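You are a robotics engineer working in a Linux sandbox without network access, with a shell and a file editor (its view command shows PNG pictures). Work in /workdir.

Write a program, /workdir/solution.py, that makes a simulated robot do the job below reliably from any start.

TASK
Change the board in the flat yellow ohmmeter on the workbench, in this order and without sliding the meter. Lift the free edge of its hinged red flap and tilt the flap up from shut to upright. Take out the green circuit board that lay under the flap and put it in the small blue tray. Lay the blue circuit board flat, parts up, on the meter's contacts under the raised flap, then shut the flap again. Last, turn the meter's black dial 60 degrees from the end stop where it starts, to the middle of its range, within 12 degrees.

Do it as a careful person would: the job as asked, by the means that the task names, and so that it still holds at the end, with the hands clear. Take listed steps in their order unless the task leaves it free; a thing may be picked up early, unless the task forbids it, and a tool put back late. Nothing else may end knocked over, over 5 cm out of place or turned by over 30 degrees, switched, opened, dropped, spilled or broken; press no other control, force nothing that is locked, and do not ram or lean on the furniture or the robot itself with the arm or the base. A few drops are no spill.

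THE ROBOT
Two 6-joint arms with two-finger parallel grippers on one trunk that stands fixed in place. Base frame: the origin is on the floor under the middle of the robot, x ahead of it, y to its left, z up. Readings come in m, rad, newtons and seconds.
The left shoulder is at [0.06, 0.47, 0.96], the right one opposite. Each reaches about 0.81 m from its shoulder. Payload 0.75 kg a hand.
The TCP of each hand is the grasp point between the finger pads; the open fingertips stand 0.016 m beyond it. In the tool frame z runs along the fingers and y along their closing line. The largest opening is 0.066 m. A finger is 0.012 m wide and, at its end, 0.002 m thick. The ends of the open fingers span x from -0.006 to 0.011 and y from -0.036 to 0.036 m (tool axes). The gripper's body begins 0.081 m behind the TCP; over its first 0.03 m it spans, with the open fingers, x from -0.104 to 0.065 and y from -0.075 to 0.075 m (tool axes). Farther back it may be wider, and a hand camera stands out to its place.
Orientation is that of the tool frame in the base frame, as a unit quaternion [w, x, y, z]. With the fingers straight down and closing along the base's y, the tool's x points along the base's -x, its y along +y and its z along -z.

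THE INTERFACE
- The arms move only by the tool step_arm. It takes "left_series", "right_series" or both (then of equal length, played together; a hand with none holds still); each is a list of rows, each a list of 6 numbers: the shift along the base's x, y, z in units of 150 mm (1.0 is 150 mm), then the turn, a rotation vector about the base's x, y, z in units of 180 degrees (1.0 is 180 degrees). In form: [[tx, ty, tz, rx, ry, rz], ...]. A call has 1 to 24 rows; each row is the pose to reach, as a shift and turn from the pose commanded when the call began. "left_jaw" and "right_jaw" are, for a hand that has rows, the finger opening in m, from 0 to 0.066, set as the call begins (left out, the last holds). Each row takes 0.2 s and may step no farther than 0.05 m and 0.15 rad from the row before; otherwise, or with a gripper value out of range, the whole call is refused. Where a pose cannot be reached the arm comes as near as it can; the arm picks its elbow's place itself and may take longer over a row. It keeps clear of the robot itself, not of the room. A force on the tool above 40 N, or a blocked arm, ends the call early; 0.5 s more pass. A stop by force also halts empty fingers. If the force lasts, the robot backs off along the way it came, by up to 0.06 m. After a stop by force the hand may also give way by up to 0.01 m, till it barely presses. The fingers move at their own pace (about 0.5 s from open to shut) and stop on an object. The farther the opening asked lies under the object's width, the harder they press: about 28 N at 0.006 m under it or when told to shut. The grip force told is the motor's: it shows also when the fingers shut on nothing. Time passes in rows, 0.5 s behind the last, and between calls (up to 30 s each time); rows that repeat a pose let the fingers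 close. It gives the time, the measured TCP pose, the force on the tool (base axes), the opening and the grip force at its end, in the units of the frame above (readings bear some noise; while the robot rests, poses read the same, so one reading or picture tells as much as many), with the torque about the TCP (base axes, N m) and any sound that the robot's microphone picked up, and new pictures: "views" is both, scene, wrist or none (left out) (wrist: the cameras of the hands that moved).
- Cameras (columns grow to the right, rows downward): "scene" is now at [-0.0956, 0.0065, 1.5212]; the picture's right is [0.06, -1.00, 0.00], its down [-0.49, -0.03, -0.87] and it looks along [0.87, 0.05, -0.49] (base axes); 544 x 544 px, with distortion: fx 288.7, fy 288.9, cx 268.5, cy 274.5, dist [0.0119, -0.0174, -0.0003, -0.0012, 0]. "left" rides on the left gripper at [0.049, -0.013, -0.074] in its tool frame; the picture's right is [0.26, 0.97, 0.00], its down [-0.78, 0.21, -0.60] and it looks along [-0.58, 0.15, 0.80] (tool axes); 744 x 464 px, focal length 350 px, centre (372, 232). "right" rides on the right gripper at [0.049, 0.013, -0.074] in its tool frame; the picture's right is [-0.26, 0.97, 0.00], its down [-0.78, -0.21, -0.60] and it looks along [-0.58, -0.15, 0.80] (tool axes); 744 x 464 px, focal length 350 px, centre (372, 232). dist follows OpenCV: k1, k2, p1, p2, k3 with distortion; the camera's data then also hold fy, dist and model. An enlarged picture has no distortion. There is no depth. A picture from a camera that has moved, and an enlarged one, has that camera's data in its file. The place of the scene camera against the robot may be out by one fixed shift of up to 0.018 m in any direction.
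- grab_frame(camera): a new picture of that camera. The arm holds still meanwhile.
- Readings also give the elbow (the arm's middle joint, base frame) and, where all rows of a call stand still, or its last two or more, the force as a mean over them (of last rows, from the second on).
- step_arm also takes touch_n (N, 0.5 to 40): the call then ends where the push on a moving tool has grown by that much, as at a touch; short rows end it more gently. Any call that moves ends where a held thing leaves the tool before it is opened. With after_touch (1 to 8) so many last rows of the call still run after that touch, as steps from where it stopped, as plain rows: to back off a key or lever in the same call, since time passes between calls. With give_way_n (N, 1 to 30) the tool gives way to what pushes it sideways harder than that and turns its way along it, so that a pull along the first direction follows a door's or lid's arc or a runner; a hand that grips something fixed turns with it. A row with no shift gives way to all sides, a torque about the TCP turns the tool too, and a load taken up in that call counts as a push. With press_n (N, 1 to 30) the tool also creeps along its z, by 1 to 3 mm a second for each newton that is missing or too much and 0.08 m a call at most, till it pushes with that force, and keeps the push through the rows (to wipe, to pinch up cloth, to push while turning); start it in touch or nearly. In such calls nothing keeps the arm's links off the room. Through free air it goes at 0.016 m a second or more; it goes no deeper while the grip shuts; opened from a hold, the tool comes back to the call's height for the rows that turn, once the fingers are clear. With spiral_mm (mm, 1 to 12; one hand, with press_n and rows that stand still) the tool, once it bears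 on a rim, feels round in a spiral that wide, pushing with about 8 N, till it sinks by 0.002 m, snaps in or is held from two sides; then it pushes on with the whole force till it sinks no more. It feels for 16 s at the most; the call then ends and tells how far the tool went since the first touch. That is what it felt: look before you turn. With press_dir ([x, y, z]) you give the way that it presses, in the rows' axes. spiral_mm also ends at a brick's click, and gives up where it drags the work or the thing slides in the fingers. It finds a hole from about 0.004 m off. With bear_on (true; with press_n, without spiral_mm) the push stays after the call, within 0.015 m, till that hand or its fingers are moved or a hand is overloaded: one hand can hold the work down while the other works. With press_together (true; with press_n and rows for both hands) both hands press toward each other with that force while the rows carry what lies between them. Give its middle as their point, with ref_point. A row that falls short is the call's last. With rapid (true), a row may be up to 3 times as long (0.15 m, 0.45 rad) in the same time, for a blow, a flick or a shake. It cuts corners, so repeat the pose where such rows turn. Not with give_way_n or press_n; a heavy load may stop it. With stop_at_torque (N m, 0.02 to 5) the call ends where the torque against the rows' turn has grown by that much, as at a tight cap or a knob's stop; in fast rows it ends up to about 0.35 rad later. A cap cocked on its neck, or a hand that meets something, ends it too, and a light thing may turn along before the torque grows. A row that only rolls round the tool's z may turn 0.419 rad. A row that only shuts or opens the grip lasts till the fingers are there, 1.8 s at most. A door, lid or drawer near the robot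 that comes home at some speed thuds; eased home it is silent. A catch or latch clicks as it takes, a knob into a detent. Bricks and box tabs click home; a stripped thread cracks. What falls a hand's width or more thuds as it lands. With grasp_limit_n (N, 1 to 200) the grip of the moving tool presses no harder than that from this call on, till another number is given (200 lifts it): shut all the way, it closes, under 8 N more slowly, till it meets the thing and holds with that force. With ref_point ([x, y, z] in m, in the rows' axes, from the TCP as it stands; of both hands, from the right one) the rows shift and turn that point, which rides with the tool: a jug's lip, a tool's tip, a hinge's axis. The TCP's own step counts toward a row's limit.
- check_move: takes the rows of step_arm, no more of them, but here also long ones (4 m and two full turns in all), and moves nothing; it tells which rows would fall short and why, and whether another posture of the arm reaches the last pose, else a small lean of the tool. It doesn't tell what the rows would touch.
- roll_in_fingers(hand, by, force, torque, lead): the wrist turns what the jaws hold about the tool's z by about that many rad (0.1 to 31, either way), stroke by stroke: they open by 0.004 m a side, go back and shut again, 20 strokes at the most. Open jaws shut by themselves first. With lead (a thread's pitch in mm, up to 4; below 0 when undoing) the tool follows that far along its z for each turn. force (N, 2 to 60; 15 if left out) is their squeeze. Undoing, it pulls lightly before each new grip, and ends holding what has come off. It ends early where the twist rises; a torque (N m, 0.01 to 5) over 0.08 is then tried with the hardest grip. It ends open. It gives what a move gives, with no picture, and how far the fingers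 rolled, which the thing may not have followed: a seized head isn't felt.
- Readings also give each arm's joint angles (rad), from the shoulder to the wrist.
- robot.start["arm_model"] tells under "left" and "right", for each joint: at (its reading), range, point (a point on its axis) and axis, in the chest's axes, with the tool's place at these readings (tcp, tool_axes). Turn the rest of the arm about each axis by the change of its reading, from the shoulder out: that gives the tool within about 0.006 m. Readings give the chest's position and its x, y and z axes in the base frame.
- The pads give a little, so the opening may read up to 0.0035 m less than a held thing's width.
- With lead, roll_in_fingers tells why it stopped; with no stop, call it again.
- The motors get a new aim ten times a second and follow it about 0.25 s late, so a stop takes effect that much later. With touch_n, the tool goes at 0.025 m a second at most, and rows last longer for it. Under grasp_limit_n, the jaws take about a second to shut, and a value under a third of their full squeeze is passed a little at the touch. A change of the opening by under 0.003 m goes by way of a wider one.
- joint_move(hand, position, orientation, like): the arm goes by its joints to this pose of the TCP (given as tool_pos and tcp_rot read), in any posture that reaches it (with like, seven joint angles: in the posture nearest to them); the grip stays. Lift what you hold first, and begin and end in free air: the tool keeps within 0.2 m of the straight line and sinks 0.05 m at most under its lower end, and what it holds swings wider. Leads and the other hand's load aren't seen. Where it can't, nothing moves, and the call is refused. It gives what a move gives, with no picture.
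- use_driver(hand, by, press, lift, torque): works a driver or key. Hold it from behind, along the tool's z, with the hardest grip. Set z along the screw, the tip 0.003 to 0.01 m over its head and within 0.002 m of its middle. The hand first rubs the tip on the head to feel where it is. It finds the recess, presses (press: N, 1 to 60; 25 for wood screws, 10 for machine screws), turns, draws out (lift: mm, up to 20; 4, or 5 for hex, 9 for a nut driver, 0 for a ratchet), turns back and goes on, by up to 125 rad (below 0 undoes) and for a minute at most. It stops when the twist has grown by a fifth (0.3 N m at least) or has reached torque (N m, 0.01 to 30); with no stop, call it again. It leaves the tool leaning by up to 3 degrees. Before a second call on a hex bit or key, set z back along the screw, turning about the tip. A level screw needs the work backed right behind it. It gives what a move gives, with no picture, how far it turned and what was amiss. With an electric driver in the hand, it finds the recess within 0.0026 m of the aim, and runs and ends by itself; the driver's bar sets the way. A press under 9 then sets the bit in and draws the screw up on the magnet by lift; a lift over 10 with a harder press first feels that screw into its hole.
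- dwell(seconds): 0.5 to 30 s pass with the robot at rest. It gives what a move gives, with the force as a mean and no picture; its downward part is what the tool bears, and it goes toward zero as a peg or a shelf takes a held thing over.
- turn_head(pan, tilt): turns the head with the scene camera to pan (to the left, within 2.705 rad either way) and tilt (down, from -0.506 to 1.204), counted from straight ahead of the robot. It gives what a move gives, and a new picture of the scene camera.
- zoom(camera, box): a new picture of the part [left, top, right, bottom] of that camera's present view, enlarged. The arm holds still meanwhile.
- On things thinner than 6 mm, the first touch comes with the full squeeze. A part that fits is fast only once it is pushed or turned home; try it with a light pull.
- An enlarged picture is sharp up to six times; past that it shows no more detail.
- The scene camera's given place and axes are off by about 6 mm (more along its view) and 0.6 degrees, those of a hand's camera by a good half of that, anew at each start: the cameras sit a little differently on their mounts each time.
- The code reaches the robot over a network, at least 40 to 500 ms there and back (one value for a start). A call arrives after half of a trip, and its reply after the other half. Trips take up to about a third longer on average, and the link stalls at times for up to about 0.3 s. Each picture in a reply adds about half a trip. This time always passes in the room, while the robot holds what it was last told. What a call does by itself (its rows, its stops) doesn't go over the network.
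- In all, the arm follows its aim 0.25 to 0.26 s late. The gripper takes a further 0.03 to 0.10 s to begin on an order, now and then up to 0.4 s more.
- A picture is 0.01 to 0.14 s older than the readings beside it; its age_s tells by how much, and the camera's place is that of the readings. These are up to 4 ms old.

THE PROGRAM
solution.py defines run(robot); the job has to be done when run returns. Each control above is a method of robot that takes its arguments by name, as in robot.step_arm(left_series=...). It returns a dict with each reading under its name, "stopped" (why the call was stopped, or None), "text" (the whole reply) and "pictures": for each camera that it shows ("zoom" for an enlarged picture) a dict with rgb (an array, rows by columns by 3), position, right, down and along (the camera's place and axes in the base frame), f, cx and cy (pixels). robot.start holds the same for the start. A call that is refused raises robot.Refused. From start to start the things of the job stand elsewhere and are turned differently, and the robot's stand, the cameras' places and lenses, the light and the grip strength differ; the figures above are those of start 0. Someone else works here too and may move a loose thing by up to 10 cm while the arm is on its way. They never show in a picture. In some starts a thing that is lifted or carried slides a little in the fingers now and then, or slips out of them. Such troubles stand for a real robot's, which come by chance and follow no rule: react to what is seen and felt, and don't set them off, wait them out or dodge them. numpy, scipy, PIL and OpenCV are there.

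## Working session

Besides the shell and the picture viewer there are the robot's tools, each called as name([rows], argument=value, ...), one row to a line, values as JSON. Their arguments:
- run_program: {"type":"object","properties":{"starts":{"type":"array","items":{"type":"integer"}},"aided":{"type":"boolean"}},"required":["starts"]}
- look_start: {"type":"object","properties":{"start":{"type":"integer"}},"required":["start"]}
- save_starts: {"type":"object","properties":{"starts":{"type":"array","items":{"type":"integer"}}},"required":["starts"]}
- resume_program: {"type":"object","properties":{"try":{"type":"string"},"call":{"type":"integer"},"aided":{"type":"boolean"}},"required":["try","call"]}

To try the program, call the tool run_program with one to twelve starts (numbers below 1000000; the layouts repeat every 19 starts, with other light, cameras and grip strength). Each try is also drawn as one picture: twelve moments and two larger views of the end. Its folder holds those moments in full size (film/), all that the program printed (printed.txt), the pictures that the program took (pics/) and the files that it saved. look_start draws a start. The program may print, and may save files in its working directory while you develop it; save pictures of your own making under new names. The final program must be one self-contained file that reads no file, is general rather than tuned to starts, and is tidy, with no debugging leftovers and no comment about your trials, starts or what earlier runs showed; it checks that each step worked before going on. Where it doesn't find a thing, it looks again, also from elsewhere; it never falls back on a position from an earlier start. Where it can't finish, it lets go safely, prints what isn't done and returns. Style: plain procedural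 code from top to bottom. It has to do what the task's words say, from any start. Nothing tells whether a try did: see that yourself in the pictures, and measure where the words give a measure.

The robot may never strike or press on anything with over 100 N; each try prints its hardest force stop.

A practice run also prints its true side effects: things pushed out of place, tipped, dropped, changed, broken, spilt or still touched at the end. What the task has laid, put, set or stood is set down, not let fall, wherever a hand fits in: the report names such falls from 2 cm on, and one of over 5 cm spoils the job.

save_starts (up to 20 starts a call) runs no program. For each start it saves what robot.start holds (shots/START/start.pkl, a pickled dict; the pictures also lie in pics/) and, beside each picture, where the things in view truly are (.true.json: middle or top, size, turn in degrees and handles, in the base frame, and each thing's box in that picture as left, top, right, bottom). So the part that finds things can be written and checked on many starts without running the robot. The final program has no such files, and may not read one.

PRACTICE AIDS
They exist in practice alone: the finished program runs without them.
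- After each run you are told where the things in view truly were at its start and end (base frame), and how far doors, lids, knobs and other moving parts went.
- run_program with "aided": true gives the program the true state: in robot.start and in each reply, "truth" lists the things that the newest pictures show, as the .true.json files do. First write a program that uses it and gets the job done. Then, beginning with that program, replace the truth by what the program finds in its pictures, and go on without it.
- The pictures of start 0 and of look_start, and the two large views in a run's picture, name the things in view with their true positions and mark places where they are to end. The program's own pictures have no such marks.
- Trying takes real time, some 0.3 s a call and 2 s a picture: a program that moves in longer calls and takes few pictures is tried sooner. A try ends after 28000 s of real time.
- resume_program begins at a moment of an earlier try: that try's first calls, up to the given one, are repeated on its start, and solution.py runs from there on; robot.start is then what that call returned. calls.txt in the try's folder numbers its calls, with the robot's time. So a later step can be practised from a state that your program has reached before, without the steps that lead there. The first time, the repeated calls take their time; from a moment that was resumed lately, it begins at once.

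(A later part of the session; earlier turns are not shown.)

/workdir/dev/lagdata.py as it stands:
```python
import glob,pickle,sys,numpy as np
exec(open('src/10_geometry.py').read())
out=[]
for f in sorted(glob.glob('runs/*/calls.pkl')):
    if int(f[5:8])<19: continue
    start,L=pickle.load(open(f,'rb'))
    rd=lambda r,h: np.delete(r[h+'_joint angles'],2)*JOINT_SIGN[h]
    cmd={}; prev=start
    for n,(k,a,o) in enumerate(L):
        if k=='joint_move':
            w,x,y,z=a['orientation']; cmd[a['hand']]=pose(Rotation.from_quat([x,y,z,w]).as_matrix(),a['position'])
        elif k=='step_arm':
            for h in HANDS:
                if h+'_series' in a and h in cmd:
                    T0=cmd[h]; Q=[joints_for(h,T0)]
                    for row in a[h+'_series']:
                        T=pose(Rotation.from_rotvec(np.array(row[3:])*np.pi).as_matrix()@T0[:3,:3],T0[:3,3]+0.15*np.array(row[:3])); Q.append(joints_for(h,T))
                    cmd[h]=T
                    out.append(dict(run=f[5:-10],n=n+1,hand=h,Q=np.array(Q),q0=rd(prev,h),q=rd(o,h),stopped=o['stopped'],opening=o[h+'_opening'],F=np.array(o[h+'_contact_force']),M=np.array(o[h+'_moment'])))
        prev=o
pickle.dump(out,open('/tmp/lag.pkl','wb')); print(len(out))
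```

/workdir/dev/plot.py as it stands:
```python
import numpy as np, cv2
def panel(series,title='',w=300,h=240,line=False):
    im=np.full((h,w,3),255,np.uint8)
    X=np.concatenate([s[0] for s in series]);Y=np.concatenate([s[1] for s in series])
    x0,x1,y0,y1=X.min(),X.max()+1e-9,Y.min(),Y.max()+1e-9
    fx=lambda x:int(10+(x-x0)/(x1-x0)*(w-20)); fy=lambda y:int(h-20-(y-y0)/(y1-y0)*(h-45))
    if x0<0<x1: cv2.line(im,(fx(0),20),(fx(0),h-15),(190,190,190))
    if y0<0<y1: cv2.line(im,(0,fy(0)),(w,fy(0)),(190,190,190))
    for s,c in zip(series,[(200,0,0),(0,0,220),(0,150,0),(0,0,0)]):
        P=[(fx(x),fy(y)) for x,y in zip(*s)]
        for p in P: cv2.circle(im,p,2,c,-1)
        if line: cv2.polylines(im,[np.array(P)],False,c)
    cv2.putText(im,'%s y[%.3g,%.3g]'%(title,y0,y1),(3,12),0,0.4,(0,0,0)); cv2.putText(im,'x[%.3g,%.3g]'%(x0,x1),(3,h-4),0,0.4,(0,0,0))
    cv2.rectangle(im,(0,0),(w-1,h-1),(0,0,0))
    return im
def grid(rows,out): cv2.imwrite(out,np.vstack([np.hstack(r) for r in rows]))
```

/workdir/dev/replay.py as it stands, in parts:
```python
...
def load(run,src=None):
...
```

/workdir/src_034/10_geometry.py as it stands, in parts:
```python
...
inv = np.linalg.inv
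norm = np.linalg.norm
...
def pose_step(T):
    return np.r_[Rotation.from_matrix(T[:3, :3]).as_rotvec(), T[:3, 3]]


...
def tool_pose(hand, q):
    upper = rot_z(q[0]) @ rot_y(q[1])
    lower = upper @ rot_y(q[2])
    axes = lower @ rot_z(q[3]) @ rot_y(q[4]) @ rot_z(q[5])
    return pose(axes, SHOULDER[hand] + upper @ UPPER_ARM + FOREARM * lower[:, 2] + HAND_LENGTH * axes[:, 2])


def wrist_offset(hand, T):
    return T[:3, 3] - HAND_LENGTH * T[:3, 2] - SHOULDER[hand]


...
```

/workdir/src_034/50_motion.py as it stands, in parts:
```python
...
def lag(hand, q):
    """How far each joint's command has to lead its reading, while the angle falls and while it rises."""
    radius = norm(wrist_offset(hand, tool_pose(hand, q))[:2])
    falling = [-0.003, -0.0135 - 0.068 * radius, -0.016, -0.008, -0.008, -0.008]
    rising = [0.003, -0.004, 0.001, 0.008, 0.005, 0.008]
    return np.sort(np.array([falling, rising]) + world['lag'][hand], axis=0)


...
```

```bash
cd /workdir; sed -i "s/^        prev=o/        if 'left_joint angles' in o: prev=o/" dev/lagdata.py; time python3 dev/lagdata.py
cat > dev/lagplot.py <<'EOF'
import sys,pickle; sys.path.insert(0,'dev')
from plot import *
exec(open('src/10_geometry.py').read())
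D=[d for d in pickle.load(open('/tmp/lag.pkl','rb')) if not d['stopped'] and d['opening']>0.035]
rows=[[],[],[]]
for j in range(6):
    S=[[],[]]; H=[]
    for d in D:
        Q=d['Q'][:,j]; dq=d['q'][j]-d['q0'][j]; e=Q[-1]-d['q'][j]
        st=np.diff(Q); st=st[abs(st)>1e-5]
        if len(st)==0 or abs(e)>0.1: continue
        H.append((np.clip(dq,-0.06,0.06),e))
        if not((st>0).all() or (st<0).all()) or abs(dq)<0.008: continue
        radius=norm(wrist_offset(d['hand'],tool_pose(d['hand'],d['q']))[:2])
        S[int(dq>0)].append((radius,abs(st[-1]),e))
    S=[np.array(s) for s in S]; H=np.array(H)
    rows[0].append(panel([(H[:,0],H[:,1])],'e vs dq %d'%j,w=300))
    rows[1].append(panel([(s[:,0],s[:,2]) for s in S],'e vs radius',w=300))
    rows[2].append(panel([(np.minimum(s[:,1],0.1),s[:,2]) for s in S],'e vs last step',w=300))
grid(rows,'/tmp/a.png')
EOF
python3 dev/lagplot.py
```

```text
6833
real	0m24.209s
user	0m8.979s
sys	0m2.909s
```

View /tmp/a.png

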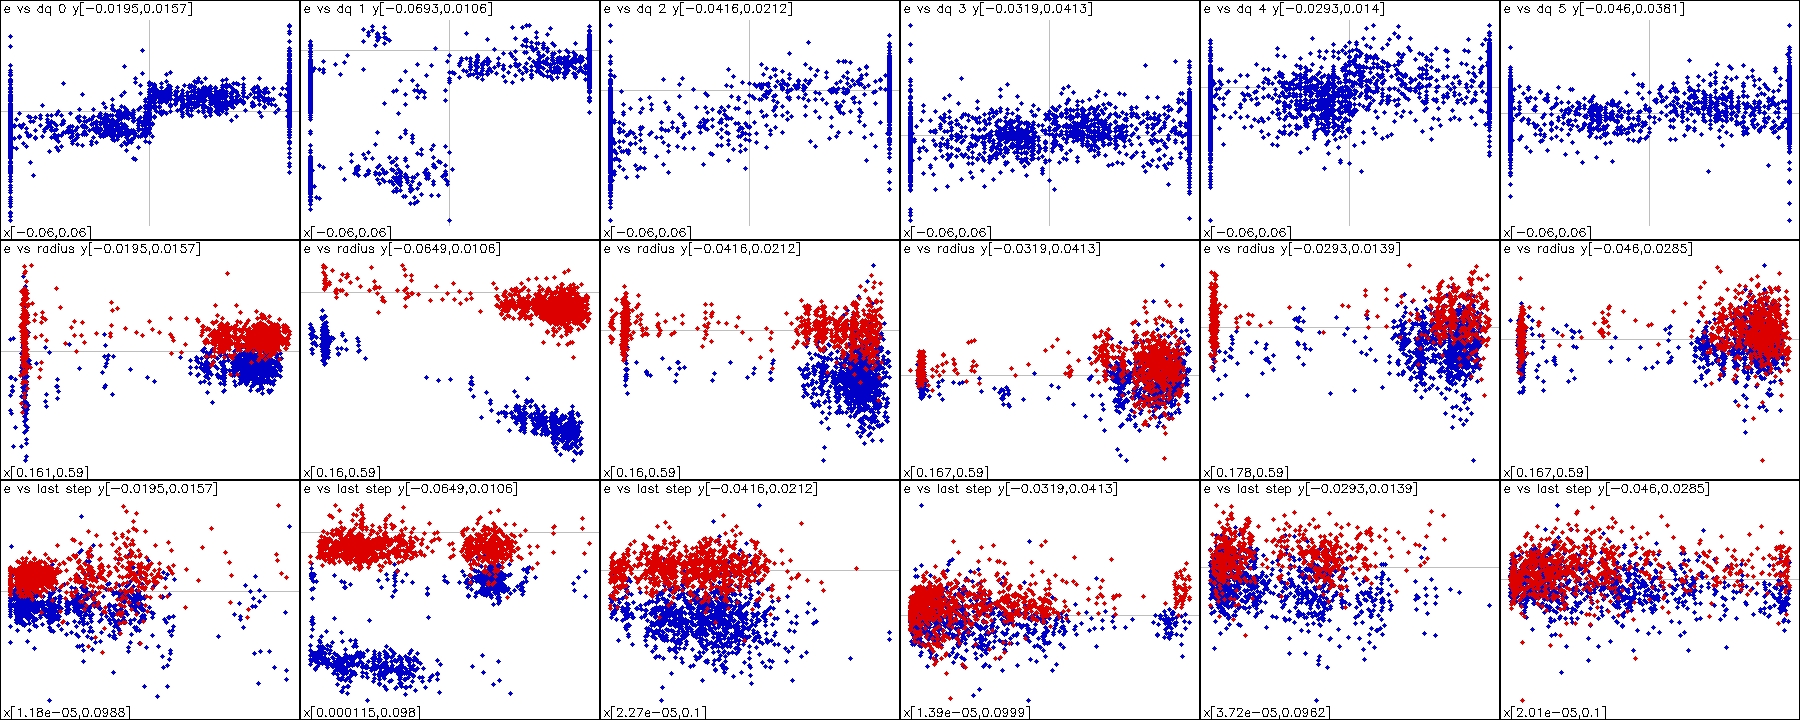

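```bash
cd /workdir; cat > dev/lag2.py <<'EOF'
import sys,pickle; sys.path.insert(0,'dev')
from plot import *
exec(open('src/10_geometry.py').read())
np.set_printoptions(precision=1,suppress=True,linewidth=200)
D=pickle.load(open('/tmp/lag.pkl','rb'))
def jac(h,q):
    T=tool_pose(h,q); J=np.zeros((6,6))
    for i in range(6):
        U=tool_pose(h,q+1e-6*np.eye(6)[i]); J[:3,i]=(U[:3,3]-T[:3,3])/1e-6; J[3:,i]=pose_step(U@inv(T))[:3]/1e-6
    return J
for d in D:
    d['J']=jac(d['hand'],d['q']); d['tau']=d['J'].T@np.r_[d['F'],d['M']]; d['e']=d['Q'][-1]-d['q']
pickle.dump(D,open('/tmp/lag.pkl','wb'))
for d in D:
    if d['run']==sys.argv[1]: print(d['n'],d['hand'][0],len(d['Q'])-1,'%.4f'%d['opening'],'dq',np.round((d['q']-d['q0'])*1000).astype(int),'e',d['e']*1000,'tau',np.round(d['tau']*100).astype(int))
EOF
python3 dev/lag2.py 040_start284 | tail -75
```

```text
57 l 4 0.0490 dq [  4   7   7 -11  -5  14] e [ 3.  -8.4 -0.3 -3.9 -6.9 -3.5] tau [ -57 -314 -161  -41   17    6]
58 l 4 0.0560 dq [ 1  0 -2 -2  3  5] e [ 2.  -8.4  1.7 -1.9 -9.9 -8.5] tau [  97 -153 -274  -29 -182    6]
59 l 11 0.0560 dq [  48 -138  143  -10   25   38] e [ -0.9 -54.5   4.4  -8.9  -0.3   5.2] tau [ 318  144 -454  -10 -533    4]
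60 l 1 0.0560 dq [ 0 -1  0  0  0  0] e [ -0.9 -53.5   4.4  -8.9  -0.3   5.2] tau [ 248   59 -463  -26 -492    6]
61 l 20 0.0660 dq [  235 -1451   941   719   656 -1310] e [  6.7 -21.5  -1.3   0.3   3.9   1.3] tau [ -31  -23 -395  -34 -267    2]
62 r 11 0.0662 dq [-362 -115  262 -416  148  744] e [ -4.5 -49.1   1.5   3.8   2.    0.6] tau [ -80  175 -417   17 -298   -8]
63 r 1 0.0662 dq [0 0 0 0 2 0] e [ -4.5 -49.1   1.5   3.8   0.    0.6] tau [ -47  215 -362   11 -272  -12]
64 r 4 0.0216 dq [ 20 105 -98  -3 -21  19] e [  1.2  -2.1 -16.8  -0.5  -4.6   7.6] tau [ 23 -19 461 -31 288   6]
65 r 1 0.0216 dq [ 0  2 -2  0  0  0] e [  1.2  -4.1 -14.8  -0.5  -4.6   7.6] tau [-19  10 450 -35 270   6]
66 r 5 0.0216 dq [  8  54 -49  -9  -7  19] e [  0.8  -6.3 -13.9  -4.8  -1.3  10.4] tau [  1  18 508 -38 307   5]
67 r 4 0.0061 dq [ 0  3 -7  0  1  0] e [ 0.8 -9.3 -6.9 -4.8 -2.3 10.4] tau [120  -2 420 -18 241   3]
68 r 4 0.0061 dq [  0 -14 -14 -30  27  35] e [  0.8 -58.7  -3.7   2.5  -3.2   1.4] tau [-46 626 412 -38  85  11]
69 r 1 0.0061 dq [ 0  0 -1  0  1  0] e [  0.8 -58.7  -2.7   2.5  -4.2   1.4] tau [ 14 542 337 -33  67   1]
70 r 12 0.0061 dq [ 213  101 -343 -541  156  854] e [  3.3 -12.4  -1.3  -7.5 -10.4   8.8] tau [-40 175 557   6 368   5]
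71 r 1 0.0061 dq [ 0  0 -1  0  0  0] e [  3.3 -12.4  -0.3  -7.5 -10.4   8.8] tau [-79  82 419  -4 289   2]
72 r 1 0.0061 dq [0 2 0 0 0 0] e [  3.3 -14.4  -0.3  -7.5 -10.4   8.8] tau [ 28 120 408  15 270   4]
73 r 5 0.0061 dq [  4   0  24 -14 -54  14] e [  1.5  -8.7   7.7   2.5 -13.1  -0.1] tau [-103 -378 -336   -9 -130   11]
74 r 6 0.0061 dq [ -2  11  19   6 -21  -7] e [-3.9 -6.6  1.  -4.4 -7.6  5.5] tau [  57 -266   18    3   92   -3]
75 r 4 0.0225 dq [0 1 0 0 0 7] e [-3.9 -7.6  1.  -4.4 -7.6 -1.5] tau [  23 -381 -155   12    2    7]
76 r 11 0.0226 dq [   0 -171  173   -2   -7    1] e [  2.4 -51.6  -3.1   2.9  -4.    1.4] tau [  24   95 -528    7 -361    5]
77 r 1 0.0226 dq [0 0 0 0 0 0] e [  2.4 -51.6  -3.1   2.9  -4.    1.4] tau [   2   73 -521    4 -352    7]
79 r 24 0.0661 dq [-202  -59   77 1058  157  882] e [ -3.6  -8.7 -10.    0.7   2.6  13.4] tau [ 116 -257 -115   35   62   -8]
80 r 11 0.0661 dq [-75 124 -98 389  54 310] e [ -2.   -2.7 -21.5   2.   -1.    5.6] tau [ 328 -189  267  -79  342   -9]
81 r 1 0.0661 dq [0 0 0 0 0 0] e [ -2.   -2.7 -21.5   2.   -1.    5.6] tau [ 298 -151  281  -81  328   -3]
82 r 3 0.0400 dq [ 29  59 -94 -18 -12  42] e [  1.3   0.7 -29.6  -5.7  -2.3  15.6] tau [ 328 -118  340  -76  387    5]
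83 r 1 0.0400 dq [ 2  0 -2  0  0  0] e [ -0.7   0.7 -27.6  -5.7  -2.3  15.6] tau [ 247 -126  302  -67  347    7]
84 r 4 0.0400 dq [ 16  61 -99 -38  -9  63] e [  1.5  -9.  -12.6   6.7  -3.5   3.4] tau [ 325 -107  326  -81  396   -6]
85 r 4 0.0400 dq [  29   82 -142  -45  -16   82] e [  3.1 -11.6  -5.2   6.5  -3.2  -2.7] tau [ 406 -168  275  -34  446    7]
86 r 24 0.0240 dq [   30  -185   473   312   -61 -1295] e [  0.5 -52.    4.5   9.6   3.2  -8.3] tau [-339  454 -165   35 -334  -11]
87 r 18 0.0240 dq [   7   51   75  145   14 -817] e [  0.7  -7.3  -6.   14.4   1.1 -14.8] tau [ 229 -236  157  -49  208    7]
88 r 3 0.0281 dq [ -3  -5   2  -7  -2 105] e [ -1.2 -55.4   4.5   2.1   0.9  -1.8] tau [-238  491 -109   54 -283    9]
89 r 7 0.0281 dq [ -81 -147  217   14   70  -92] e [ -5.  -52.8   3.2  -7.7   9.    3.8] tau [-207  459 -155   65 -299    2]
91 r 20 0.0660 dq [ -476 -1250   310 -1766   807   644] e [  7.1 -28.   14.4  -7.5  -3.   11.5] tau [  -1  -31 -441    6 -279   -1]
93 r 24 0.0660 dq [  998  1175  -475  -969 -1252  1172] e [  0.6   7.9 -37.6  28.4   1.2 -29.4] tau [-139 -179  294   27  196    5]
94 r 3 0.0660 dq [   0  122 -111  -18   -9   25] e [  0.6  -1.8 -26.3  19.    2.7 -25.2] tau [-217 -134  320   15  196   -6]
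95 r 1 0.0660 dq [ 0  0  0  0  0 -2] e [  0.6  -1.8 -26.3  19.    2.7 -23.2] tau [-171 -189  256    8  168   -7]
96 r 4 0.0439 dq [ -16  115 -161  135   25 -153] e [  0.6  -2.6 -22.9  -8.6   8.9   6.6] tau [-125 -176  293   10  176   -9]
97 r 1 0.0439 dq [ 0  0 -2  0  0  0] e [  0.6  -2.6 -20.9  -8.6   8.9   6.6] tau [-185 -195  258    7  177   -5]
98 r 5 0.0439 dq [ -10   77 -111   73   24  -82] e [ -0.4  -4.7 -16.  -21.9   2.7  16.1] tau [-185 -136  323    8  217   -8]
99 r 4 0.0269 dq [-2  2 -4  4  6 -6] e [  1.6  -6.7 -12.  -25.9  -3.3  22.1] tau [-249 -147  325   10  232   -1]
100 r 8 0.0269 dq [  87  148 -295 -131  406  318] e [ 2.6 -9.1 -6.1 -3.8 -0.6 12.7] tau [-386   24  430   21  460  -14]
101 r 4 0.0441 dq [ 0  2 -1  3  2  5] e [  2.6 -11.1  -5.1  -6.8  -2.6   7.7] tau [-219 -196   69  -10  220   10]
102 r 6 0.0441 dq [  51 -185  274  -85   -2  138] e [  2.4 -51.8  -6.5  -0.6  -2.   -0.2] tau [ 361  187 -395  -48 -426   -3]
103 r 24 0.0657 dq [-1031 -1431   783   926   873 -1330] e [-15.5 -24.1  -0.1  10.6   4.  -11.9] tau [  30  -15 -405   -1 -278    6]
104 r 4 0.0657 dq [-65 -37 115  55 -75 -73] e [-0.4  8.7 -1.9  0.5 -1.3 -3.3] tau [   7 -127 -205   -1    2    1]
106 r 24 0.0657 dq [  993  1224  -534  -932 -1220  1127] e [ -4.1 -20.8   3.7  -1.4 -16.   -2.9] tau [-176 -146  330   26  229    2]
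107 r 3 0.0657 dq [  -2  111 -101  -20   -9   18] e [ -2.4 -19.5   5.   -8.1 -14.5   7.7] tau [-199 -268  208   22  202   11]
108 r 1 0.0657 dq [ 0  0 -2  0  0  0] e [ -2.4 -19.5   7.   -8.1 -14.5   7.7] tau [-170 -269  186   19  185    9]
109 r 4 0.0440 dq [ -21   95 -127   93    4 -105] e [ -1.9 -15.   -0.9 -12.9   1.6  10.4] tau [-212  -97  357   13  214   -9]
110 r 1 0.0440 dq [ 0  1 -2  0  0  0] e [ -1.9 -16.    1.1 -12.9   1.6  10.4] tau [-214 -215  239    5  177   -6]
111 r 5 0.0440 dq [-12  69 -98  77  14 -87] e [  1.  -13.6  -4.  -31.4  -0.4  28.5] tau [-153 -152  300   10  201   -7]
112 r 3 0.0440 dq [  14  -65  100 -102  -28  110] e [  1.7 -61.4   7.1  -6.9  -3.8   7.7] tau [ 218  370 -228   -2 -193    5]
113 r 5 0.0440 dq [ -10   66 -103   95   26 -103] e [ -0.1 -13.1  -4.  -19.7  -0.5  18.9] tau [-195 -190  292    6  218   -7]
114 r 4 0.0270 dq [-2  0 -2 -7  0  7] e [  1.9 -13.1  -2.  -12.7  -0.5  11.9] tau [-103 -245  117   11  126    7]
115 r 8 0.0270 dq [  89  145 -284 -122  410  310] e [ -0.2  -7.5 -19.2   3.5   7.3   4.9] tau [-354   28  448   19  469  -23]
116 r 4 0.0440 dq [  0  14 -25  10  14   0] e [ -0.2 -21.5   5.8  -6.5  -6.7   4.9] tau [ 134 -256 -294  -42 -165    8]
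117 r 7 0.0440 dq [  49 -185  264  -84   -7  138] e [  3.6 -60.9   4.5  -1.1   0.3   0.2] tau [ 332  141 -433  -49 -444    5]
118 r 24 0.0661 dq [-1040 -1443   804   936   871 -1340] e [ -7.8 -23.7   0.3   3.1   4.4  -5.4] tau [  19  -14 -444  -11 -298    0]
119 r 4 0.0661 dq [-55 -35 119  47 -82 -70] e [-2.8  7.5 -5.   1.2  1.1 -0.1] tau [  10 -136 -204    5    7   -2]
121 r 24 0.0661 dq [  973  1208  -518  -906 -1234  1094] e [ 14.2  -4.6 -13.9 -31.9   3.   38.1] tau [-136 -185  287   18  198   -1]
122 r 3 0.0661 dq [  7 111 -89 -58  -7  63] e [  6.8  -3.3 -24.4  -1.6   2.5   4.6] tau [-203 -240  232   21  205    8]
123 r 1 0.0661 dq [ 0  0 -2  0  0  0] e [  6.8  -3.3 -22.4  -1.6   2.5   4.6] tau [-192 -295  149   15  174   12]
124 r 4 0.0443 dq [ -16  112 -164  109   21 -117] e [  2.2  -7.7 -15.  -15.7   3.4  14.5] tau [-166 -207  276    8  184   -8]
125 r 1 0.0443 dq [ 0  2 -4  3  0 -3] e [  2.2  -9.7 -11.  -18.7   3.4  17.5] tau [-164 -152  297    9  185   -8]
126 r 5 0.0443 dq [  -2   73 -103   61   17  -68] e [ -0.7 -10.7  -5.9 -15.2  -1.9  13.3] tau [-258 -230  257   -1  216   -6]
127 r 3 0.0443 dq [   5  -82  131 -127  -31  134] e [  5.1 -50.7 -14.1  27.8   8.9 -30.1] tau [ 127  437 -191   -1 -166    9]
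128 r 5 0.0443 dq [  -7   73 -111  101   30 -105] e [ -1.6  -4.7 -22.9  20.8   7.7 -25.7] tau [-211 -134  315    9  212   -6]
129 r 3 0.0443 dq [ 11 -66  85 -51 -21  55] e [  3.1 -56.1   1.9 -12.2  -4.5   9.9] tau [ 217  440 -192    7 -193   10]
130 r 5 0.0443 dq [-11  78 -99  51  22 -62] e [ -2.5 -10.7 -12.8  10.8   6.7 -11.3] tau [-167 -184  292    9  203   -8]
131 r 4 0.0268 dq [  2   4 -13  26  16 -21] e [ -4.5 -14.7   0.2 -15.2  -9.3   9.7] tau [-150 -157  306   18  208   -1]
132 r 8 0.0268 dq [  86  140 -275 -112  407  306] e [  1.1 -11.9 -19.9   0.7   2.9   1.2] tau [-479   95  474   18  481  -16]
133 r 4 0.0441 dq [ 0  0 -2  0  1  3] e [  1.1 -11.9 -17.9   0.7   1.9  -1.8] tau [-148  -85   85  -20  163  -12]
134 r 7 0.0441 dq [  52 -177  237  -54   13  112] e [  2.2 -59.7  10.5 -14.4  -3.4   8.9] tau [ 375  208 -400  -27 -500    5]
135 r 24 0.0661 dq [-1040 -1440   808   910   846 -1323] e [-13.3 -22.6   0.3   9.7   8.4 -10. ] tau [  44  -19 -401   12 -272    1]
136 r 4 0.0661 dq [-65 -31 117  52 -77 -78] e [ 1.6  5.5 -2.9  1.4  1.   4.3] tau [  12 -149 -211    0   16   -1]
```

```bash
cd /workdir; cat > dev/lag3.py <<'EOF'
import sys,pickle; sys.path.insert(0,'dev')
exec(open('src/10_geometry.py').read())
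np.set_printoptions(precision=2,suppress=True,linewidth=200)
D=pickle.load(open('/tmp/lag.pkl','rb'))
WID=np.array([0.005,0.045,0.015,0.006,0.006,0.006])
M=[]
for d in D:
    Q=d['Q']; st=np.diff(Q,axis=0)
    if d['stopped'] or abs(st).max()<1e-5 or abs(d['e']).max()>0.12: continue
    op=d['opening']
    # free: open fingers, or a board carried over a long way
    far=norm(tool_pose(d['hand'],d['q'])[:3,3]-tool_pose(d['hand'],d['q0'])[:3,3])
    if not(op>0.035 or 0.0205<op<0.023 or (op<0.008 and far>0.03)): continue
    s=np.zeros(6)
    for j in range(6):
        x=st[:,j]; x=x[abs(x)>2e-4]
        if len(x)==0: continue
        sg=np.sign(x[-1]); k=len(x)
        while k>0 and np.sign(x[k-1])==sg: k-=1
        if (k==0 and sg*(d['q'][j]-d['q0'][j])>0.004) or (k>0 and abs(x[k:].sum())>WID[j]+0.006): s[j]=sg
    d['s']=s; d['far']=far; d['radius']=norm(wrist_offset(d['hand'],tool_pose(d['hand'],d['q']))[:2]); d['last']=st[np.abs(st).max(1)>1e-5][-1]
    M.append(d)
pickle.dump(M,open('/tmp/lagM.pkl','wb')); print(len(M))
def default(d):
    return np.array([[-0.003,-0.0135-0.068*d['radius'],-0.016,-0.008,-0.008,-0.008],[0.003,-0.004,0.001,0.008,0.005,0.008]])
def evaluate(default,g1,g2,decay=0.5,clip=0.01,tot=0.02,lam=None,sort=True):
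    L={}; out=[]
    for d in M:
        k=(d['run'],d['hand']); l=L.setdefault(k,np.zeros((2,6)))
        if d['far']>0.07 and d['opening']>0.035: l*=decay
        P=default(d)+l
        if sort: P=np.sort(P,axis=0)
        s=d['s']; miss=(d['e']-np.where(s>0,P[1],P[0]))*(s!=0)
        if d['far']<0.07 and d['radius']>0.35: out.append((d['J'][:3]@miss)*1000)
        if lam is not None:
            J=d['J']*np.array([1,1,1,.15,.15,.15])[:,None]*(s!=0); miss=J.T@np.linalg.solve(J@J.T+lam**2*np.eye(6),J@miss)
        miss=np.clip(miss,-clip,clip)
        l[:]=np.clip(l+np.array([np.where(s<0,g1,g2),np.where(s>0,g1,g2)])*miss,-tot,tot)
    n=norm(np.array(out),axis=1); return np.r_[np.sqrt((n**2).mean()),np.percentile(n,[50,90,99])]
if __name__=='__main__':
    print('now',evaluate(default,1,0)); print('none',evaluate(default,0,0))
    for g1 in (0.3,0.5,0.7,1):
        for g2 in (0,0.2,0.4,0.6):
            if g2<=g1: print(g1,g2,evaluate(default,g1,g2),evaluate(default,g1,g2,clip=1,tot=1,sort=False),evaluate(default,g1,g2,lam=0.08))
EOF
python3 dev/lag3.py
```

```text
2829
now [2.69 2.03 4.16 6.56]
none [2.73 2.37 3.9  5.33]
0.3 0 [2.25 1.79 3.32 5.37] [2.25 1.77 3.33 5.52] [2.23 1.81 3.29 5.25]
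0.3 0.2 [2.23 1.81 3.27 5.13] [2.23 1.81 3.29 5.36] [2.21 1.82 3.28 5.23]
0.5 0 [2.27 1.74 3.43 5.81] [2.28 1.69 3.47 5.99] [2.2  1.71 3.27 5.77]
0.5 0.2 [2.21 1.74 3.31 5.49] [2.21 1.71 3.33 5.49] [2.15 1.72 3.2  5.35]
0.5 0.4 [2.24 1.79 3.27 5.2 ] [2.24 1.79 3.31 5.33] [2.19 1.76 3.22 5.14]
0.7 0 [2.41 1.8  3.72 5.7 ] [2.41 1.72 3.78 6.18] [2.26 1.68 3.44 5.66]
0.7 0.2 [2.3  1.77 3.52 5.61] [2.33 1.74 3.6  5.74] [2.21 1.69 3.35 5.55]
0.7 0.4 [2.26 1.8  3.39 5.38] [2.28 1.77 3.41 5.46] [2.19 1.74 3.28 5.38]
0.7 0.6 [2.31 1.83 3.43 5.41] [2.32 1.84 3.46 5.59] [2.24 1.76 3.34 5.22]
1 0 [2.69 2.03 4.16 6.56] [2.74 1.91 4.35 7.  ] [2.47 1.8  3.88 6.27]
1 0.2 [2.62 1.98 4.03 6.23] [2.67 1.93 4.19 6.74] [2.43 1.83 3.73 5.91]
1 0.4 [2.56 1.95 3.96 6.14] [2.6  1.92 4.   6.52] [2.39 1.85 3.65 6.05]
1 0.6 [2.48 1.91 3.78 6.07] [2.53 1.91 3.88 6.33] [2.37 1.84 3.58 5.8 ]
```

```bash
cd /workdir; cat > dev/lag4.py <<'EOF'
import sys; sys.path.insert(0,'dev')
from lag3 import *
near=[d for d in M if d['radius']>0.35]
for j in range(6):
    for sg in (-1,1):
        S=[d for d in near if d['s'][j]==sg and d['far']<0.07]
        y=np.array([d['e'][j] for d in S])*1000
        def feats(d):
            T=tool_pose(d['hand'],d['q']); out=np.r_[np.cos(d['q'][0]),np.sin(d['q'][0]),0]
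            return [1,(d['radius']-0.52)*10,T[:3,2]@out,np.sin(d['q'][1]+d['q'][2])-0.9,abs(d['last'][j])*100-2,d['hand']=='left',d['q'][4]-0.9,d['q'][3]]
        X=np.array([feats(d) for d in S],float)
        c=np.linalg.lstsq(X,y,rcond=None)[0]
        print(j,sg,len(S),'mean %.1f sd %.1f res %.1f'%(y.mean(),y.std(),(y-X@c).std()),c,'default %.1f'%(1000*np.mean([default(d)[(sg+1)//2,j] for d in S])))
EOF
python3 dev/lag4.py
```

```text
2829
0 -1 662 mean -2.7 sd 1.6 res 1.5 [ -1.31   2.1   -4.07 -10.54  -0.22  -0.25  -3.28   0.45] default -3.0
0 1 738 mean 2.6 sd 1.4 res 1.4 [ 3.99  0.11 -1.85  1.53  0.45 -0.23 -1.51 -0.09] default 3.0
1 -1 538 mean -51.4 sd 4.5 res 3.1 [-47.78  -8.74  -6.38  10.59   0.2   -0.39  -0.67   0.1 ] default -49.5
1 1 1085 mean -6.1 sd 3.1 res 3.0 [-6.17 -1.82  1.7  -4.41  0.23 -0.29  1.54 -0.  ] default -4.0
2 -1 975 mean -15.9 sd 6.1 res 5.9 [-11.53  -0.36  -9.06  11.6   -0.69   0.2   -6.06   0.11] default -16.0
2 1 620 mean -0.4 sd 5.4 res 5.3 [-0.02 -0.64 -0.48 -6.69  0.04  0.41  0.71  0.28] default 1.0
3 -1 726 mean -1.4 sd 6.7 res 6.2 [ -0.25   1.16  -9.79  10.    -0.65   0.92 -11.19   3.14] default -8.0
3 1 764 mean 3.1 sd 6.9 res 6.3 [ 6.79  2.06 -8.43 -7.56  1.05 -0.22 -4.38  3.15] default 8.0
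4 -1 770 mean -3.4 sd 4.3 res 4.1 [ -6.7   -1.25   9.6  -15.34  -0.88  -1.05  11.63  -0.34] default -8.0
4 1 608 mean 2.4 sd 4.6 res 4.4 [  3.64   2.11   3.39 -39.64   0.6   -0.88   6.06  -0.13] default 5.0
5 -1 803 mean -2.2 sd 7.1 res 6.8 [-3.13 -0.4   4.21 -1.2  -0.64 -2.74  2.13  0.79] default -8.0
5 1 763 mean 3.5 sd 7.3 res 6.9 [  3.91  -0.49   2.85 -11.96   0.73  -2.76   3.85   1.31] default 8.0
```

```bash
cd /workdir; cat > dev/lag5.py <<'EOF'
import sys; sys.path.insert(0,'dev')
from lag3 import *
def d2(d):
    return np.array([[-0.0027,-0.0135-0.0715*d['radius'],-0.016,-0.003,-0.0035,-0.003],[0.0027,-0.006,-0.0005,0.003,0.0025,0.003]])
print('none',evaluate(d2,0,0))
for g1,g2 in ((0.2,0),(0.3,0),(0.3,0.1),(0.4,0),(0.4,0.1),(0.4,0.2),(0.5,0),(0.5,0.2),(0.5,0.3),(0.7,0.3),(1,0)):
    print(g1,g2,evaluate(d2,g1,g2),evaluate(d2,g1,g2,decay=1),evaluate(d2,g1,g2,decay=0.75),evaluate(d2,g1,g2,clip=1,tot=1,decay=0.75),evaluate(d2,g1,g2,lam=0.08,decay=0.75))
EOF
python3 dev/lag5.py
```

```text
2829
none [1.83 1.47 2.59 4.55]
0.2 0 [1.77 1.38 2.55 4.63] [1.94 1.48 2.89 5.14] [1.81 1.4  2.64 4.69] [1.82 1.4  2.63 4.68] [1.76 1.35 2.53 4.61]
0.3 0 [1.83 1.42 2.69 4.85] [2.09 1.57 3.14 5.37] [1.9  1.47 2.84 5.04] [10.18  1.49  2.97 40.34] [1.8  1.37 2.64 4.87]
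0.3 0.1 [1.79 1.4  2.63 4.92] [2.04 1.53 3.06 5.39] [1.87 1.45 2.74 5.01] [1.89 1.46 2.79 5.1 ] [1.81 1.38 2.59 4.84]
0.4 0 [1.89 1.48 2.81 5.03] [2.22 1.65 3.35 5.85] [1.99 1.52 2.98 5.16] [ 17.33   1.55   3.36 114.88] [1.86 1.41 2.73 5.2 ]
0.4 0.1 [1.87 1.46 2.77 4.98] [2.19 1.62 3.3  5.76] [1.97 1.51 2.91 5.35] [11.8   1.54  3.17 78.99] [1.86 1.4  2.73 5.08]
0.4 0.2 [1.84 1.42 2.69 4.89] [2.11 1.58 3.19 5.67] [1.93 1.48 2.82 5.1 ] [1.95 1.49 2.87 5.14] [1.86 1.41 2.7  5.01]
0.5 0 [1.96 1.52 2.91 4.96] [2.34 1.72 3.56 5.99] [2.08 1.59 3.15 5.33] [ 19.84   1.64   3.74 116.14] [1.93 1.44 2.87 5.37]
0.5 0.2 [1.92 1.48 2.82 4.94] [2.26 1.67 3.44 5.98] [2.03 1.56 3.06 5.43] [12.76  1.6   3.36 93.95] [1.91 1.44 2.83 5.27]
0.5 0.3 [1.89 1.44 2.78 4.91] [2.18 1.62 3.28 5.76] [1.99 1.52 2.94 5.15] [2.01 1.53 2.97 5.16] [1.9  1.45 2.83 5.16]
0.7 0.3 [2.06 1.62 3.05 5.05] [2.47 1.8  3.76 6.55] [2.2  1.7  3.34 5.49] [ 16.52   1.73   3.9  113.54] [2.05 1.54 3.09 5.57]
1 0 [2.54 1.96 3.92 5.84] [ 3.86  2.4   6.11 11.83] [3.1  2.1  4.59 9.69] [ 68.08   2.39  40.07 232.75] [2.43 1.72 3.76 6.66]
```

```bash
cd /workdir; cat > dev/lag6.py <<'EOF'
import sys; sys.path.insert(0,'dev')
from lag3 import *
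def d2(d):
    return np.array([[-0.0027,-0.0135-0.0715*d['radius'],-0.016,-0.003,-0.0035,-0.003],[0.0027,-0.006,-0.0005,0.003,0.0025,0.003]])
for d in M:
    P=d2(d); s=d['s']; d['res']=(d['e']-np.where(s>0,P[1],P[0]))*(s!=0); d['m']=d['J'][:3]@d['res']*1000; d['p']=tool_pose(d['hand'],d['q'])[:3,3]
A=[];B=[]
for a,b,c in zip(M,M[1:],M[2:]):
    if a['run']==c['run'] and c['n']==a['n']+2 and norm(a['p']-c['p'])<0.007 and a['hand']==c['hand']: A.append(a['m']);B.append(c['m'])
A=np.array(A);B=np.array(B); print(len(A),'rms',np.sqrt((A**2).sum(1).mean()),np.sqrt((B**2).sum(1).mean()),'gain',(A*B).sum()/(A*A).sum(),[np.sqrt(((B-g*A)**2).sum(1).mean()) for g in (0,0.3,0.5,0.7,1)])
A=[];B=[]
for a,c in zip(M,M[1:]):
    if a['run']==c['run'] and c['n']<=a['n']+2 and c['far']<0.07 and a['far']<0.07 and a['hand']==c['hand'] and c['radius']>0.35: A.append(a['m']);B.append(c['m'])
A=np.array(A);B=np.array(B); print(len(A),'rms',np.sqrt((A**2).sum(1).mean()),np.sqrt((B**2).sum(1).mean()),'gain',(A*B).sum()/(A*A).sum(),[np.sqrt(((B-g*A)**2).sum(1).mean()) for g in (0,0.3,0.5,0.7,1)])
N=[d for d in M if d['far']<0.07 and d['radius']>0.35]
m=np.array([d['m'] for d in N]); print('mean',m.mean(0),'sd',m.std(0))
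# by stride
for lo,hi in ((0,0.006),(0.006,0.011),(0.011,0.016),(0.016,1)):
    S=[d for d in N if lo<=norm(d['J'][:3]@d['last'])<hi]; m=np.array([d['m'] for d in S]); print(lo,hi,len(S),m.mean(0),m.std(0))
# per run
for r in sorted({d['run'] for d in N})[-30:]:
    m=np.array([d['m'] for d in N if d['run']==r]); print(r,len(m),m.mean(0),m.std(0))
EOF
python3 dev/lag6.py; grep -n "free=\|close_in\|'lag'\|lag(" src/*.py
```

```text
2829
66 rms 2.490196727106129 2.732980973017717 gain 0.7382949818136654 [np.float64(2.732980973017717), np.float64(2.2979004641770775), np.float64(2.1074223307538076), np.float64(2.024400552319032), np.float64(2.1245735175059948)]
852 rms 1.8769175536444738 1.8816083898082354 gain 0.3123064737316173 [np.float64(1.8816083898082354), np.float64(1.7881231182176447), np.float64(1.8223489434684852), np.float64(1.9303762891911296), np.float64(2.2051918198909695)]
mean [0.02 0.01 0.33] sd [0.83 0.84 1.36]
0 0.006 765 [-0.01 -0.02  0.3 ] [0.8  0.81 1.45]
0.006 0.011 612 [0.08 0.01 0.48] [0.82 0.87 1.25]
0.011 0.016 145 [-0.04  0.17  0.2 ] [0.88 0.86 1.08]
0.016 1 128 [ 0.02  0.01 -0.06] [0.93 0.81 1.5 ]
025_start134 10 [-1.01  0.44 -1.18] [0.79 0.57 1.54]
025_start137 21 [ 0.12 -0.16  0.62] [0.76 1.19 1.46]
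025_start138 27 [0.07 0.03 0.58] [0.85 0.68 0.87]
025_start139 25 [-0.05  0.18  0.42] [0.62 0.65 1.17]
025_start153 10 [-0.86 -0.05 -1.65] [1.1  0.85 1.01]
027_start204 23 [-0.06  0.23  0.08] [0.7  0.61 0.86]
031_start212 25 [0.45 0.13 0.65] [0.69 0.72 1.01]
031_start213 17 [ 0.09 -0.03  1.05] [0.78 0.71 0.99]
031_start214 24 [0.24 0.22 0.64] [0.61 0.67 1.08]
031_start215 22 [0.28 0.13 0.8 ] [0.71 0.72 0.88]
031_start216 26 [0.01 0.26 0.68] [0.8  0.66 1.1 ]
031_start217 27 [ 0.24 -0.09  0.11] [0.87 0.71 1.1 ]
031_start218 25 [-0.2  -0.23 -0.83] [0.71 0.64 1.53]
031_start219 22 [0.09 0.15 0.06] [0.62 0.91 0.94]
031_start220 28 [-0.1  -0.14  0.73] [1.17 1.02 1.38]
031_start221 28 [ 0.27 -0.08  0.29] [0.8  0.64 0.83]
031_start222 29 [-0.08 -0.05 -0.09] [1.01 0.69 1.26]
031_start223 28 [ 0.17 -0.03  0.54] [0.58 0.63 0.89]
032_start224 36 [ 0.17 -0.63  0.23] [0.43 0.63 0.65]
032_start225 15 [-0.57 -0.1   0.39] [0.68 0.98 1.41]
032_start229 7 [-0.82  0.38 -1.36] [0.63 0.76 0.67]
032_start230 12 [0.49 0.03 0.21] [0.84 0.59 1.08]
033_start231 27 [ 0.22 -0.2   0.72] [0.77 0.7  1.41]
033_start237 34 [-0.13  0.14  0.25] [0.79 0.84 1.57]
033_start242 26 [0.47 0.17 0.79] [0.85 0.84 0.96]
033_start244 30 [ 0.17 -0.16  0.45] [0.55 0.62 0.95]
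036_start263 31 [-0.24 -0.17 -0.2 ] [0.83 0.74 1.33]
036_start268 21 [ 0.3  -0.23  0.75] [0.92 0.83 1.28]
040_start284 39 [-0.21  0.02  0.96] [1.12 0.99 1.55]
040_start290 25 [0.28 0.28 0.47] [0.78 0.88 0.83]
src/30_belief.py:109:                  'covariance': np.zeros((6 * len(FRAMES),) * 2), 'joint error': {}, 'command': {}, 'lag': {},
src/30_belief.py:114:        world['lag'][hand] = np.zeros((2, 6))
src/50_motion.py:102:def lag(hand, q):
src/50_motion.py:107:    return np.sort(np.array([falling, rising]) + world['lag'][hand], axis=0)
src/50_motion.py:112:    command = q + lag(hand, q).mean(0)
src/50_motion.py:144:def follow(hand, path, opening=None, free=True):
src/50_motion.py:150:        falling, rising = lag(hand, target)
src/50_motion.py:158:        world['lag'][hand] = np.clip(world['lag'][hand] + direction * miss, -0.02, 0.02)
src/50_motion.py:162:def glide(hand, *poses, stride=0.012, opening=None, free=True):
src/50_motion.py:168:def close_in(hand, T, start, tolerance=0.0028):
src/50_motion.py:223:    world['lag'][hand] *= 0.5
src/70_flap.py:57:    close_in(hand, backed_off(fork_pose(start, *fork), 0.025), backed_off(fork_pose(start, *fork), 0.04), 0.004)
src/70_flap.py:61:    glide(hand, *[fork_pose(angle, *fork) for angle in arc], opening=FORK_OPENING, free=False)
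src/70_flap.py:63:    glide(hand, fork_pose(goal, *fork), opening=FORK_OPENING + 0.004 + 0.012 * np.sin(goal), free=False)
src/80_boards.py:208:        close_in(hand, locate(name) @ grip, backed_off(locate(name) @ grip, 0.015))
src/80_boards.py:228:        close_in(taker, locate(name) @ taken, backed_off(locate(name) @ taken, 0.025))
src/80_boards.py:261:    glide(hand, target(0), stride=0.003, free=False)
src/85_dial.py:37:    close_in(hand, knob_pose(azimuth, tilt), backed_off(knob_pose(azimuth, tilt), 0.02), 0.002)
src/85_dial.py:40:        glide(hand, *[knob_pose(angle, tilt) for angle in arc], stride=0.015, free=False)
```

```bash
cd /workdir; sed -n 185,317p src/80_boards.py; sed -n 40,75p src/70_flap.py; cat dev/ed.py dev/final.py dev/build.py dev/full.py
```

```text
    else:
        sight(name, scene_view(locate(name)[:3, 3]), GOOD_FIT)
    return True


def sits_firm(hand, name):
    before = world['pose'][name]
    return holds(hand, name) and norm(pose_step(inv(before) @ world['pose'][name])[:3]) < rad(6)


def make_room(hand, place):
    if norm(locate(hand)[:3, 3] - place) < 0.2:
        withdraw(hand)


def pick(name, hand, grip):
    world['lost'].add(name)
    withdraw(other_hand(hand))
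    travel(hand, backed_off(locate(name) @ grip, 0.05))
    if not look(hand, name):
        return
    glide(hand, backed_off(locate(name) @ grip, 0.015), opening=loose_opening(grip))
    if look(hand, name):
        close_in(hand, locate(name) @ grip, backed_off(locate(name) @ grip, 0.015))
        if 0.003 < set_opening(hand, 0) < 0.016:
            take(hand, name, grip)
            glide(hand, shifted(locate(hand), 0.012 * UP), stride=0.004)
            return
        set_opening(hand, loose_opening(grip))
    glide(hand, backed_off(locate(hand), 0.05))


def hand_over(name, giver, board, taken):
    taker, loose = other_hand(giver), loose_opening(grip_of(name))
    make_room(taker, board[:3, 3])
    carry(giver, board @ inv(world['pose'][name]))
    if not sits_firm(giver, name):
        return
    travel(taker, backed_off(locate(name) @ taken, 0.06))
    if not sits_firm(giver, name) or not look(taker, name):
        return
    glide(taker, backed_off(locate(name) @ taken, 0.025), stride=0.008)
    if look(taker, name) and doubt(taker, name) < 0.003:
        close_in(taker, locate(name) @ taken, backed_off(locate(name) @ taken, 0.025))
        if 0.044 < set_opening(taker, 0) < 0.054:
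            take(taker, name, taken)
            set_opening(giver, loose)
            glide(giver, backed_off(locate(giver), 0.06), stride=0.008)
            return
        set_opening(taker, WIDE_OPEN)
    glide(taker, backed_off(locate(taker), 0.05))


def lay(name, hand, board, support):
    """Set the held board down at this pose on its support, let go and back away.

    A support that does not show from over it is first sought anew; if it then stays hidden, that find holds.
    """
    local = inv(locate(support)) @ board
    floor = support_level(board[:3, 3])
    sag = -apply(grip_of(name) @ world['pose'][name], BOARD_POINTS)[:, 2].min()
    hover = sag + (0.042 - local[2, 3] if support == 'tray' else 0.02)

    def target(height):
        return shifted(locate(support) @ local @ grip_of(name), height * UP)

    make_room(other_hand(hand), board[:3, 3])
    carry(hand, target(hover))
    if not sits_firm(hand, name):
        return
    if not look(hand, support) and support not in world['sought']:
        world['lost'].add(support)
        world['sought'].add(support)
        return
    world['sought'].discard(support)
    glide(hand, target(hover - 0.005), target(0.007), stride=0.005)
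    glide(hand, target(0), stride=0.003, free=False)
    set_opening(hand, loose_opening(grip_of(name)))
    attach(name, support, shifted(locate(support) @ local, (floor - local[2, 3]) * UP), LAID)
    world['lost'] |= {support, name}
    raised = shifted(locate(hand), 0.006 * UP)
    glide(hand, raised, backed_off(raised, 0.045), stride=0.006)
    if look(hand, support, name):
        world['lost'] -= {support, name}


def in_place(name, slack=1.0):
    board = inv(locate(GOAL[name])) @ locate(name)
    if name == 'green':
        return (np.abs(apply(board, SHAPES[name][0]['points'])) < (0.055, 0.05, 0.02)).all()
    centred = (np.abs(board[:3, 3] - PAD) < slack * np.array([0.005, 0.005, 0.003])).all()
    return centred and abs(board[0, 0]) < slack * 0.14 and board[2, 2] > 0.995


def pass_on(name, hand):
    """Take a held board to its goal if this hand can; else give it to the other hand, or park it for a new grip."""
    board = plan_laying(name, hand, grip_of(name), resting_places(name))[1]
    if board is not None:
        return lay(name, hand, board, GOAL[name])
    meeting = plan_meeting(name, hand, inv(world['pose'][name]), edge_grips(name, other_hand(hand)))[1]
    if meeting is not None:
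        return hand_over(name, hand, *meeting)
    board = plan_laying(name, hand, grip_of(name), parking_places(name))[1]
    if board is not None:
        return lay(name, hand, board, 'meter')
    raise RuntimeError(f'the {NOUN[name]} has no way on')


def advance(name):
    """Do what comes next for a board that is not yet in place."""
    hand = world['parent'][name]
    trace('state', name, hand)
    if hand not in HANDS:
        plan = plan_route(name)
        if plan is None:
            world['lost'] |= {name, GOAL[name]}
            raise RuntimeError(f'the {NOUN[name]} is out of reach')
        pick(name, *plan)
    elif holds(hand, name):
        pass_on(name, hand)
    else:
        get_clear(hand)


def move_board(name):
    for turn in range(24):
        attempt(find_lost)
        if not world['lost'] and world['parent'][name] not in HANDS and in_place(name, 1 + turn / 24):
            return
        attempt(advance, name)
    raise RuntimeError(f'the {NOUN[name]} does not get into place')


                min(hand_gap(T, FORK_OPENING, boxes) for T in poses), 0.016, 0.004), (hand, fork)))
    plan = cheapest(options)[1]
    if plan is None:
        raise RuntimeError('the flap is out of reach')
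    return plan


def swing_flap(goal):
    hand, fork = plan_fork()
    start = world['flap']
    withdraw(other_hand(hand))
    travel(hand, backed_off(fork_pose(start, *fork), 0.06))
    if not look(hand, 'meter'):
        return
    glide(hand, backed_off(fork_pose(start, *fork), 0.04), opening=FORK_OPENING + 0.004 + 0.012 * np.sin(start))
    if not look(hand, 'meter'):
        return
    close_in(hand, backed_off(fork_pose(start, *fork), 0.025), backed_off(fork_pose(start, *fork), 0.04), 0.004)
    glide(hand, fork_pose(start, *fork), stride=0.008)
    end = goal + np.sign(goal - start) * fork_slack(goal, *fork[:2]) - rad(2) * (goal == 0)
    arc = np.linspace(start, end, int(abs(end - start) / rad(5)) + 2)
    glide(hand, *[fork_pose(angle, *fork) for angle in arc], opening=FORK_OPENING, free=False)
    world['flap'], world['flap shut'] = goal, False
    glide(hand, fork_pose(goal, *fork), opening=FORK_OPENING + 0.004 + 0.012 * np.sin(goal), free=False)
    glide(hand, backed_off(fork_pose(goal, *fork), 0.06))


def set_flap(goal, tolerance):
    for swings in range(6):
        if abs(measure_flap() - goal) <= tolerance:
            return
        if swings < 5:
            attempt(swing_flap, goal)
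    raise RuntimeError(f"the flap stays at {np.degrees(world['flap']):.0f} degrees")


def sub(f,a,b,n=1):
    s=open(f).read(); assert s.count(a)>=1,(f,a); assert n==0 or s.count(a)==n,(f,a,s.count(a)); open(f,'w').write(s.replace(a,b))
def redef(f,name,new):
    s=open(f).read(); i=s.index('\ndef %s('%name)+1; j=s.find('\n\n\n',i)
    if j<0: j=len(s.rstrip('\n'))
    open(f,'w').write(s[:i]+new.strip('\n')+s[j:])
G='src/10_geometry.py'; S='src/20_shapes.py'; B='src/30_belief.py'; V='src/40_vision.py'; M='src/50_motion.py'; K='src/60_looking.py'; F='src/70_flap.py'; D='src/80_boards.py'; X='src/85_dial.py'; R='src/90_run.py'
import glob,re,ast,builtins
src=''.join(open(f).read() for f in sorted(glob.glob('/workdir/src/*.py')))
src=src.replace("def trace(*a):\n    pass\n\n\n","")
src=re.sub(r'(?m)^ *trace\(.*\n','',src).rstrip('\n')+'\n'
assert 'trace(' not in src.replace('np.trace(','')
open('/workdir/solution.py','w').write(src)
tree=ast.parse(src)
loads={n.id for n in ast.walk(tree) if isinstance(n,ast.Name) and isinstance(n.ctx,ast.Load)}
top=[n.name for n in tree.body if isinstance(n,ast.FunctionDef)]+[t.id for n in tree.body if isinstance(n,ast.Assign) for t in n.targets if isinstance(t,ast.Name)]
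print('unused top-level:',[t for t in top if t not in loads and t!='run'],'dups:',[t for t in set(top) if top.count(t)>1])
for f in [n for n in tree.body if isinstance(n,ast.FunctionDef)]:
    st={n.id for n in ast.walk(f) if isinstance(n,ast.Name) and isinstance(n.ctx,ast.Store)}|{a.arg for n in ast.walk(f) if isinstance(n,ast.arguments) for a in n.args+([n.vararg] if n.vararg else [])+([n.kwarg] if n.kwarg else [])}|{n.name for n in ast.walk(f) if isinstance(n,(ast.FunctionDef,ast.ExceptHandler)) and n is not f}
    ld={n.id for n in ast.walk(f) if isinstance(n,ast.Name) and isinstance(n.ctx,ast.Load)}
    if st-ld-{'_',None}: print(f.name,'unused',st-ld-{'_',None})
    und=ld-st-set(top)-set(dir(builtins))-{'np','cv2','functools','itertools','ConvexHull','Rotation'}
    if und: print(f.name,'undefined',und)
    if st&set(top): print(f.name,'shadows',st&set(top))
print(len(src.split('\n')),'lines; longest',max(map(len,src.split('\n'))),'; odd blanks',re.findall(r'\n{4,}',src).__len__())
import sys,glob
src=''.join(open(f).read() for f in sorted(glob.glob('/workdir/src/*.py')))
for f in sys.argv[1:]: src+='\n\n'+open(f).read()
open('/workdir/solution.py','w').write(src.rstrip('\n')+'\n')
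body=run
def run(robot): devrun(robot,body)
```

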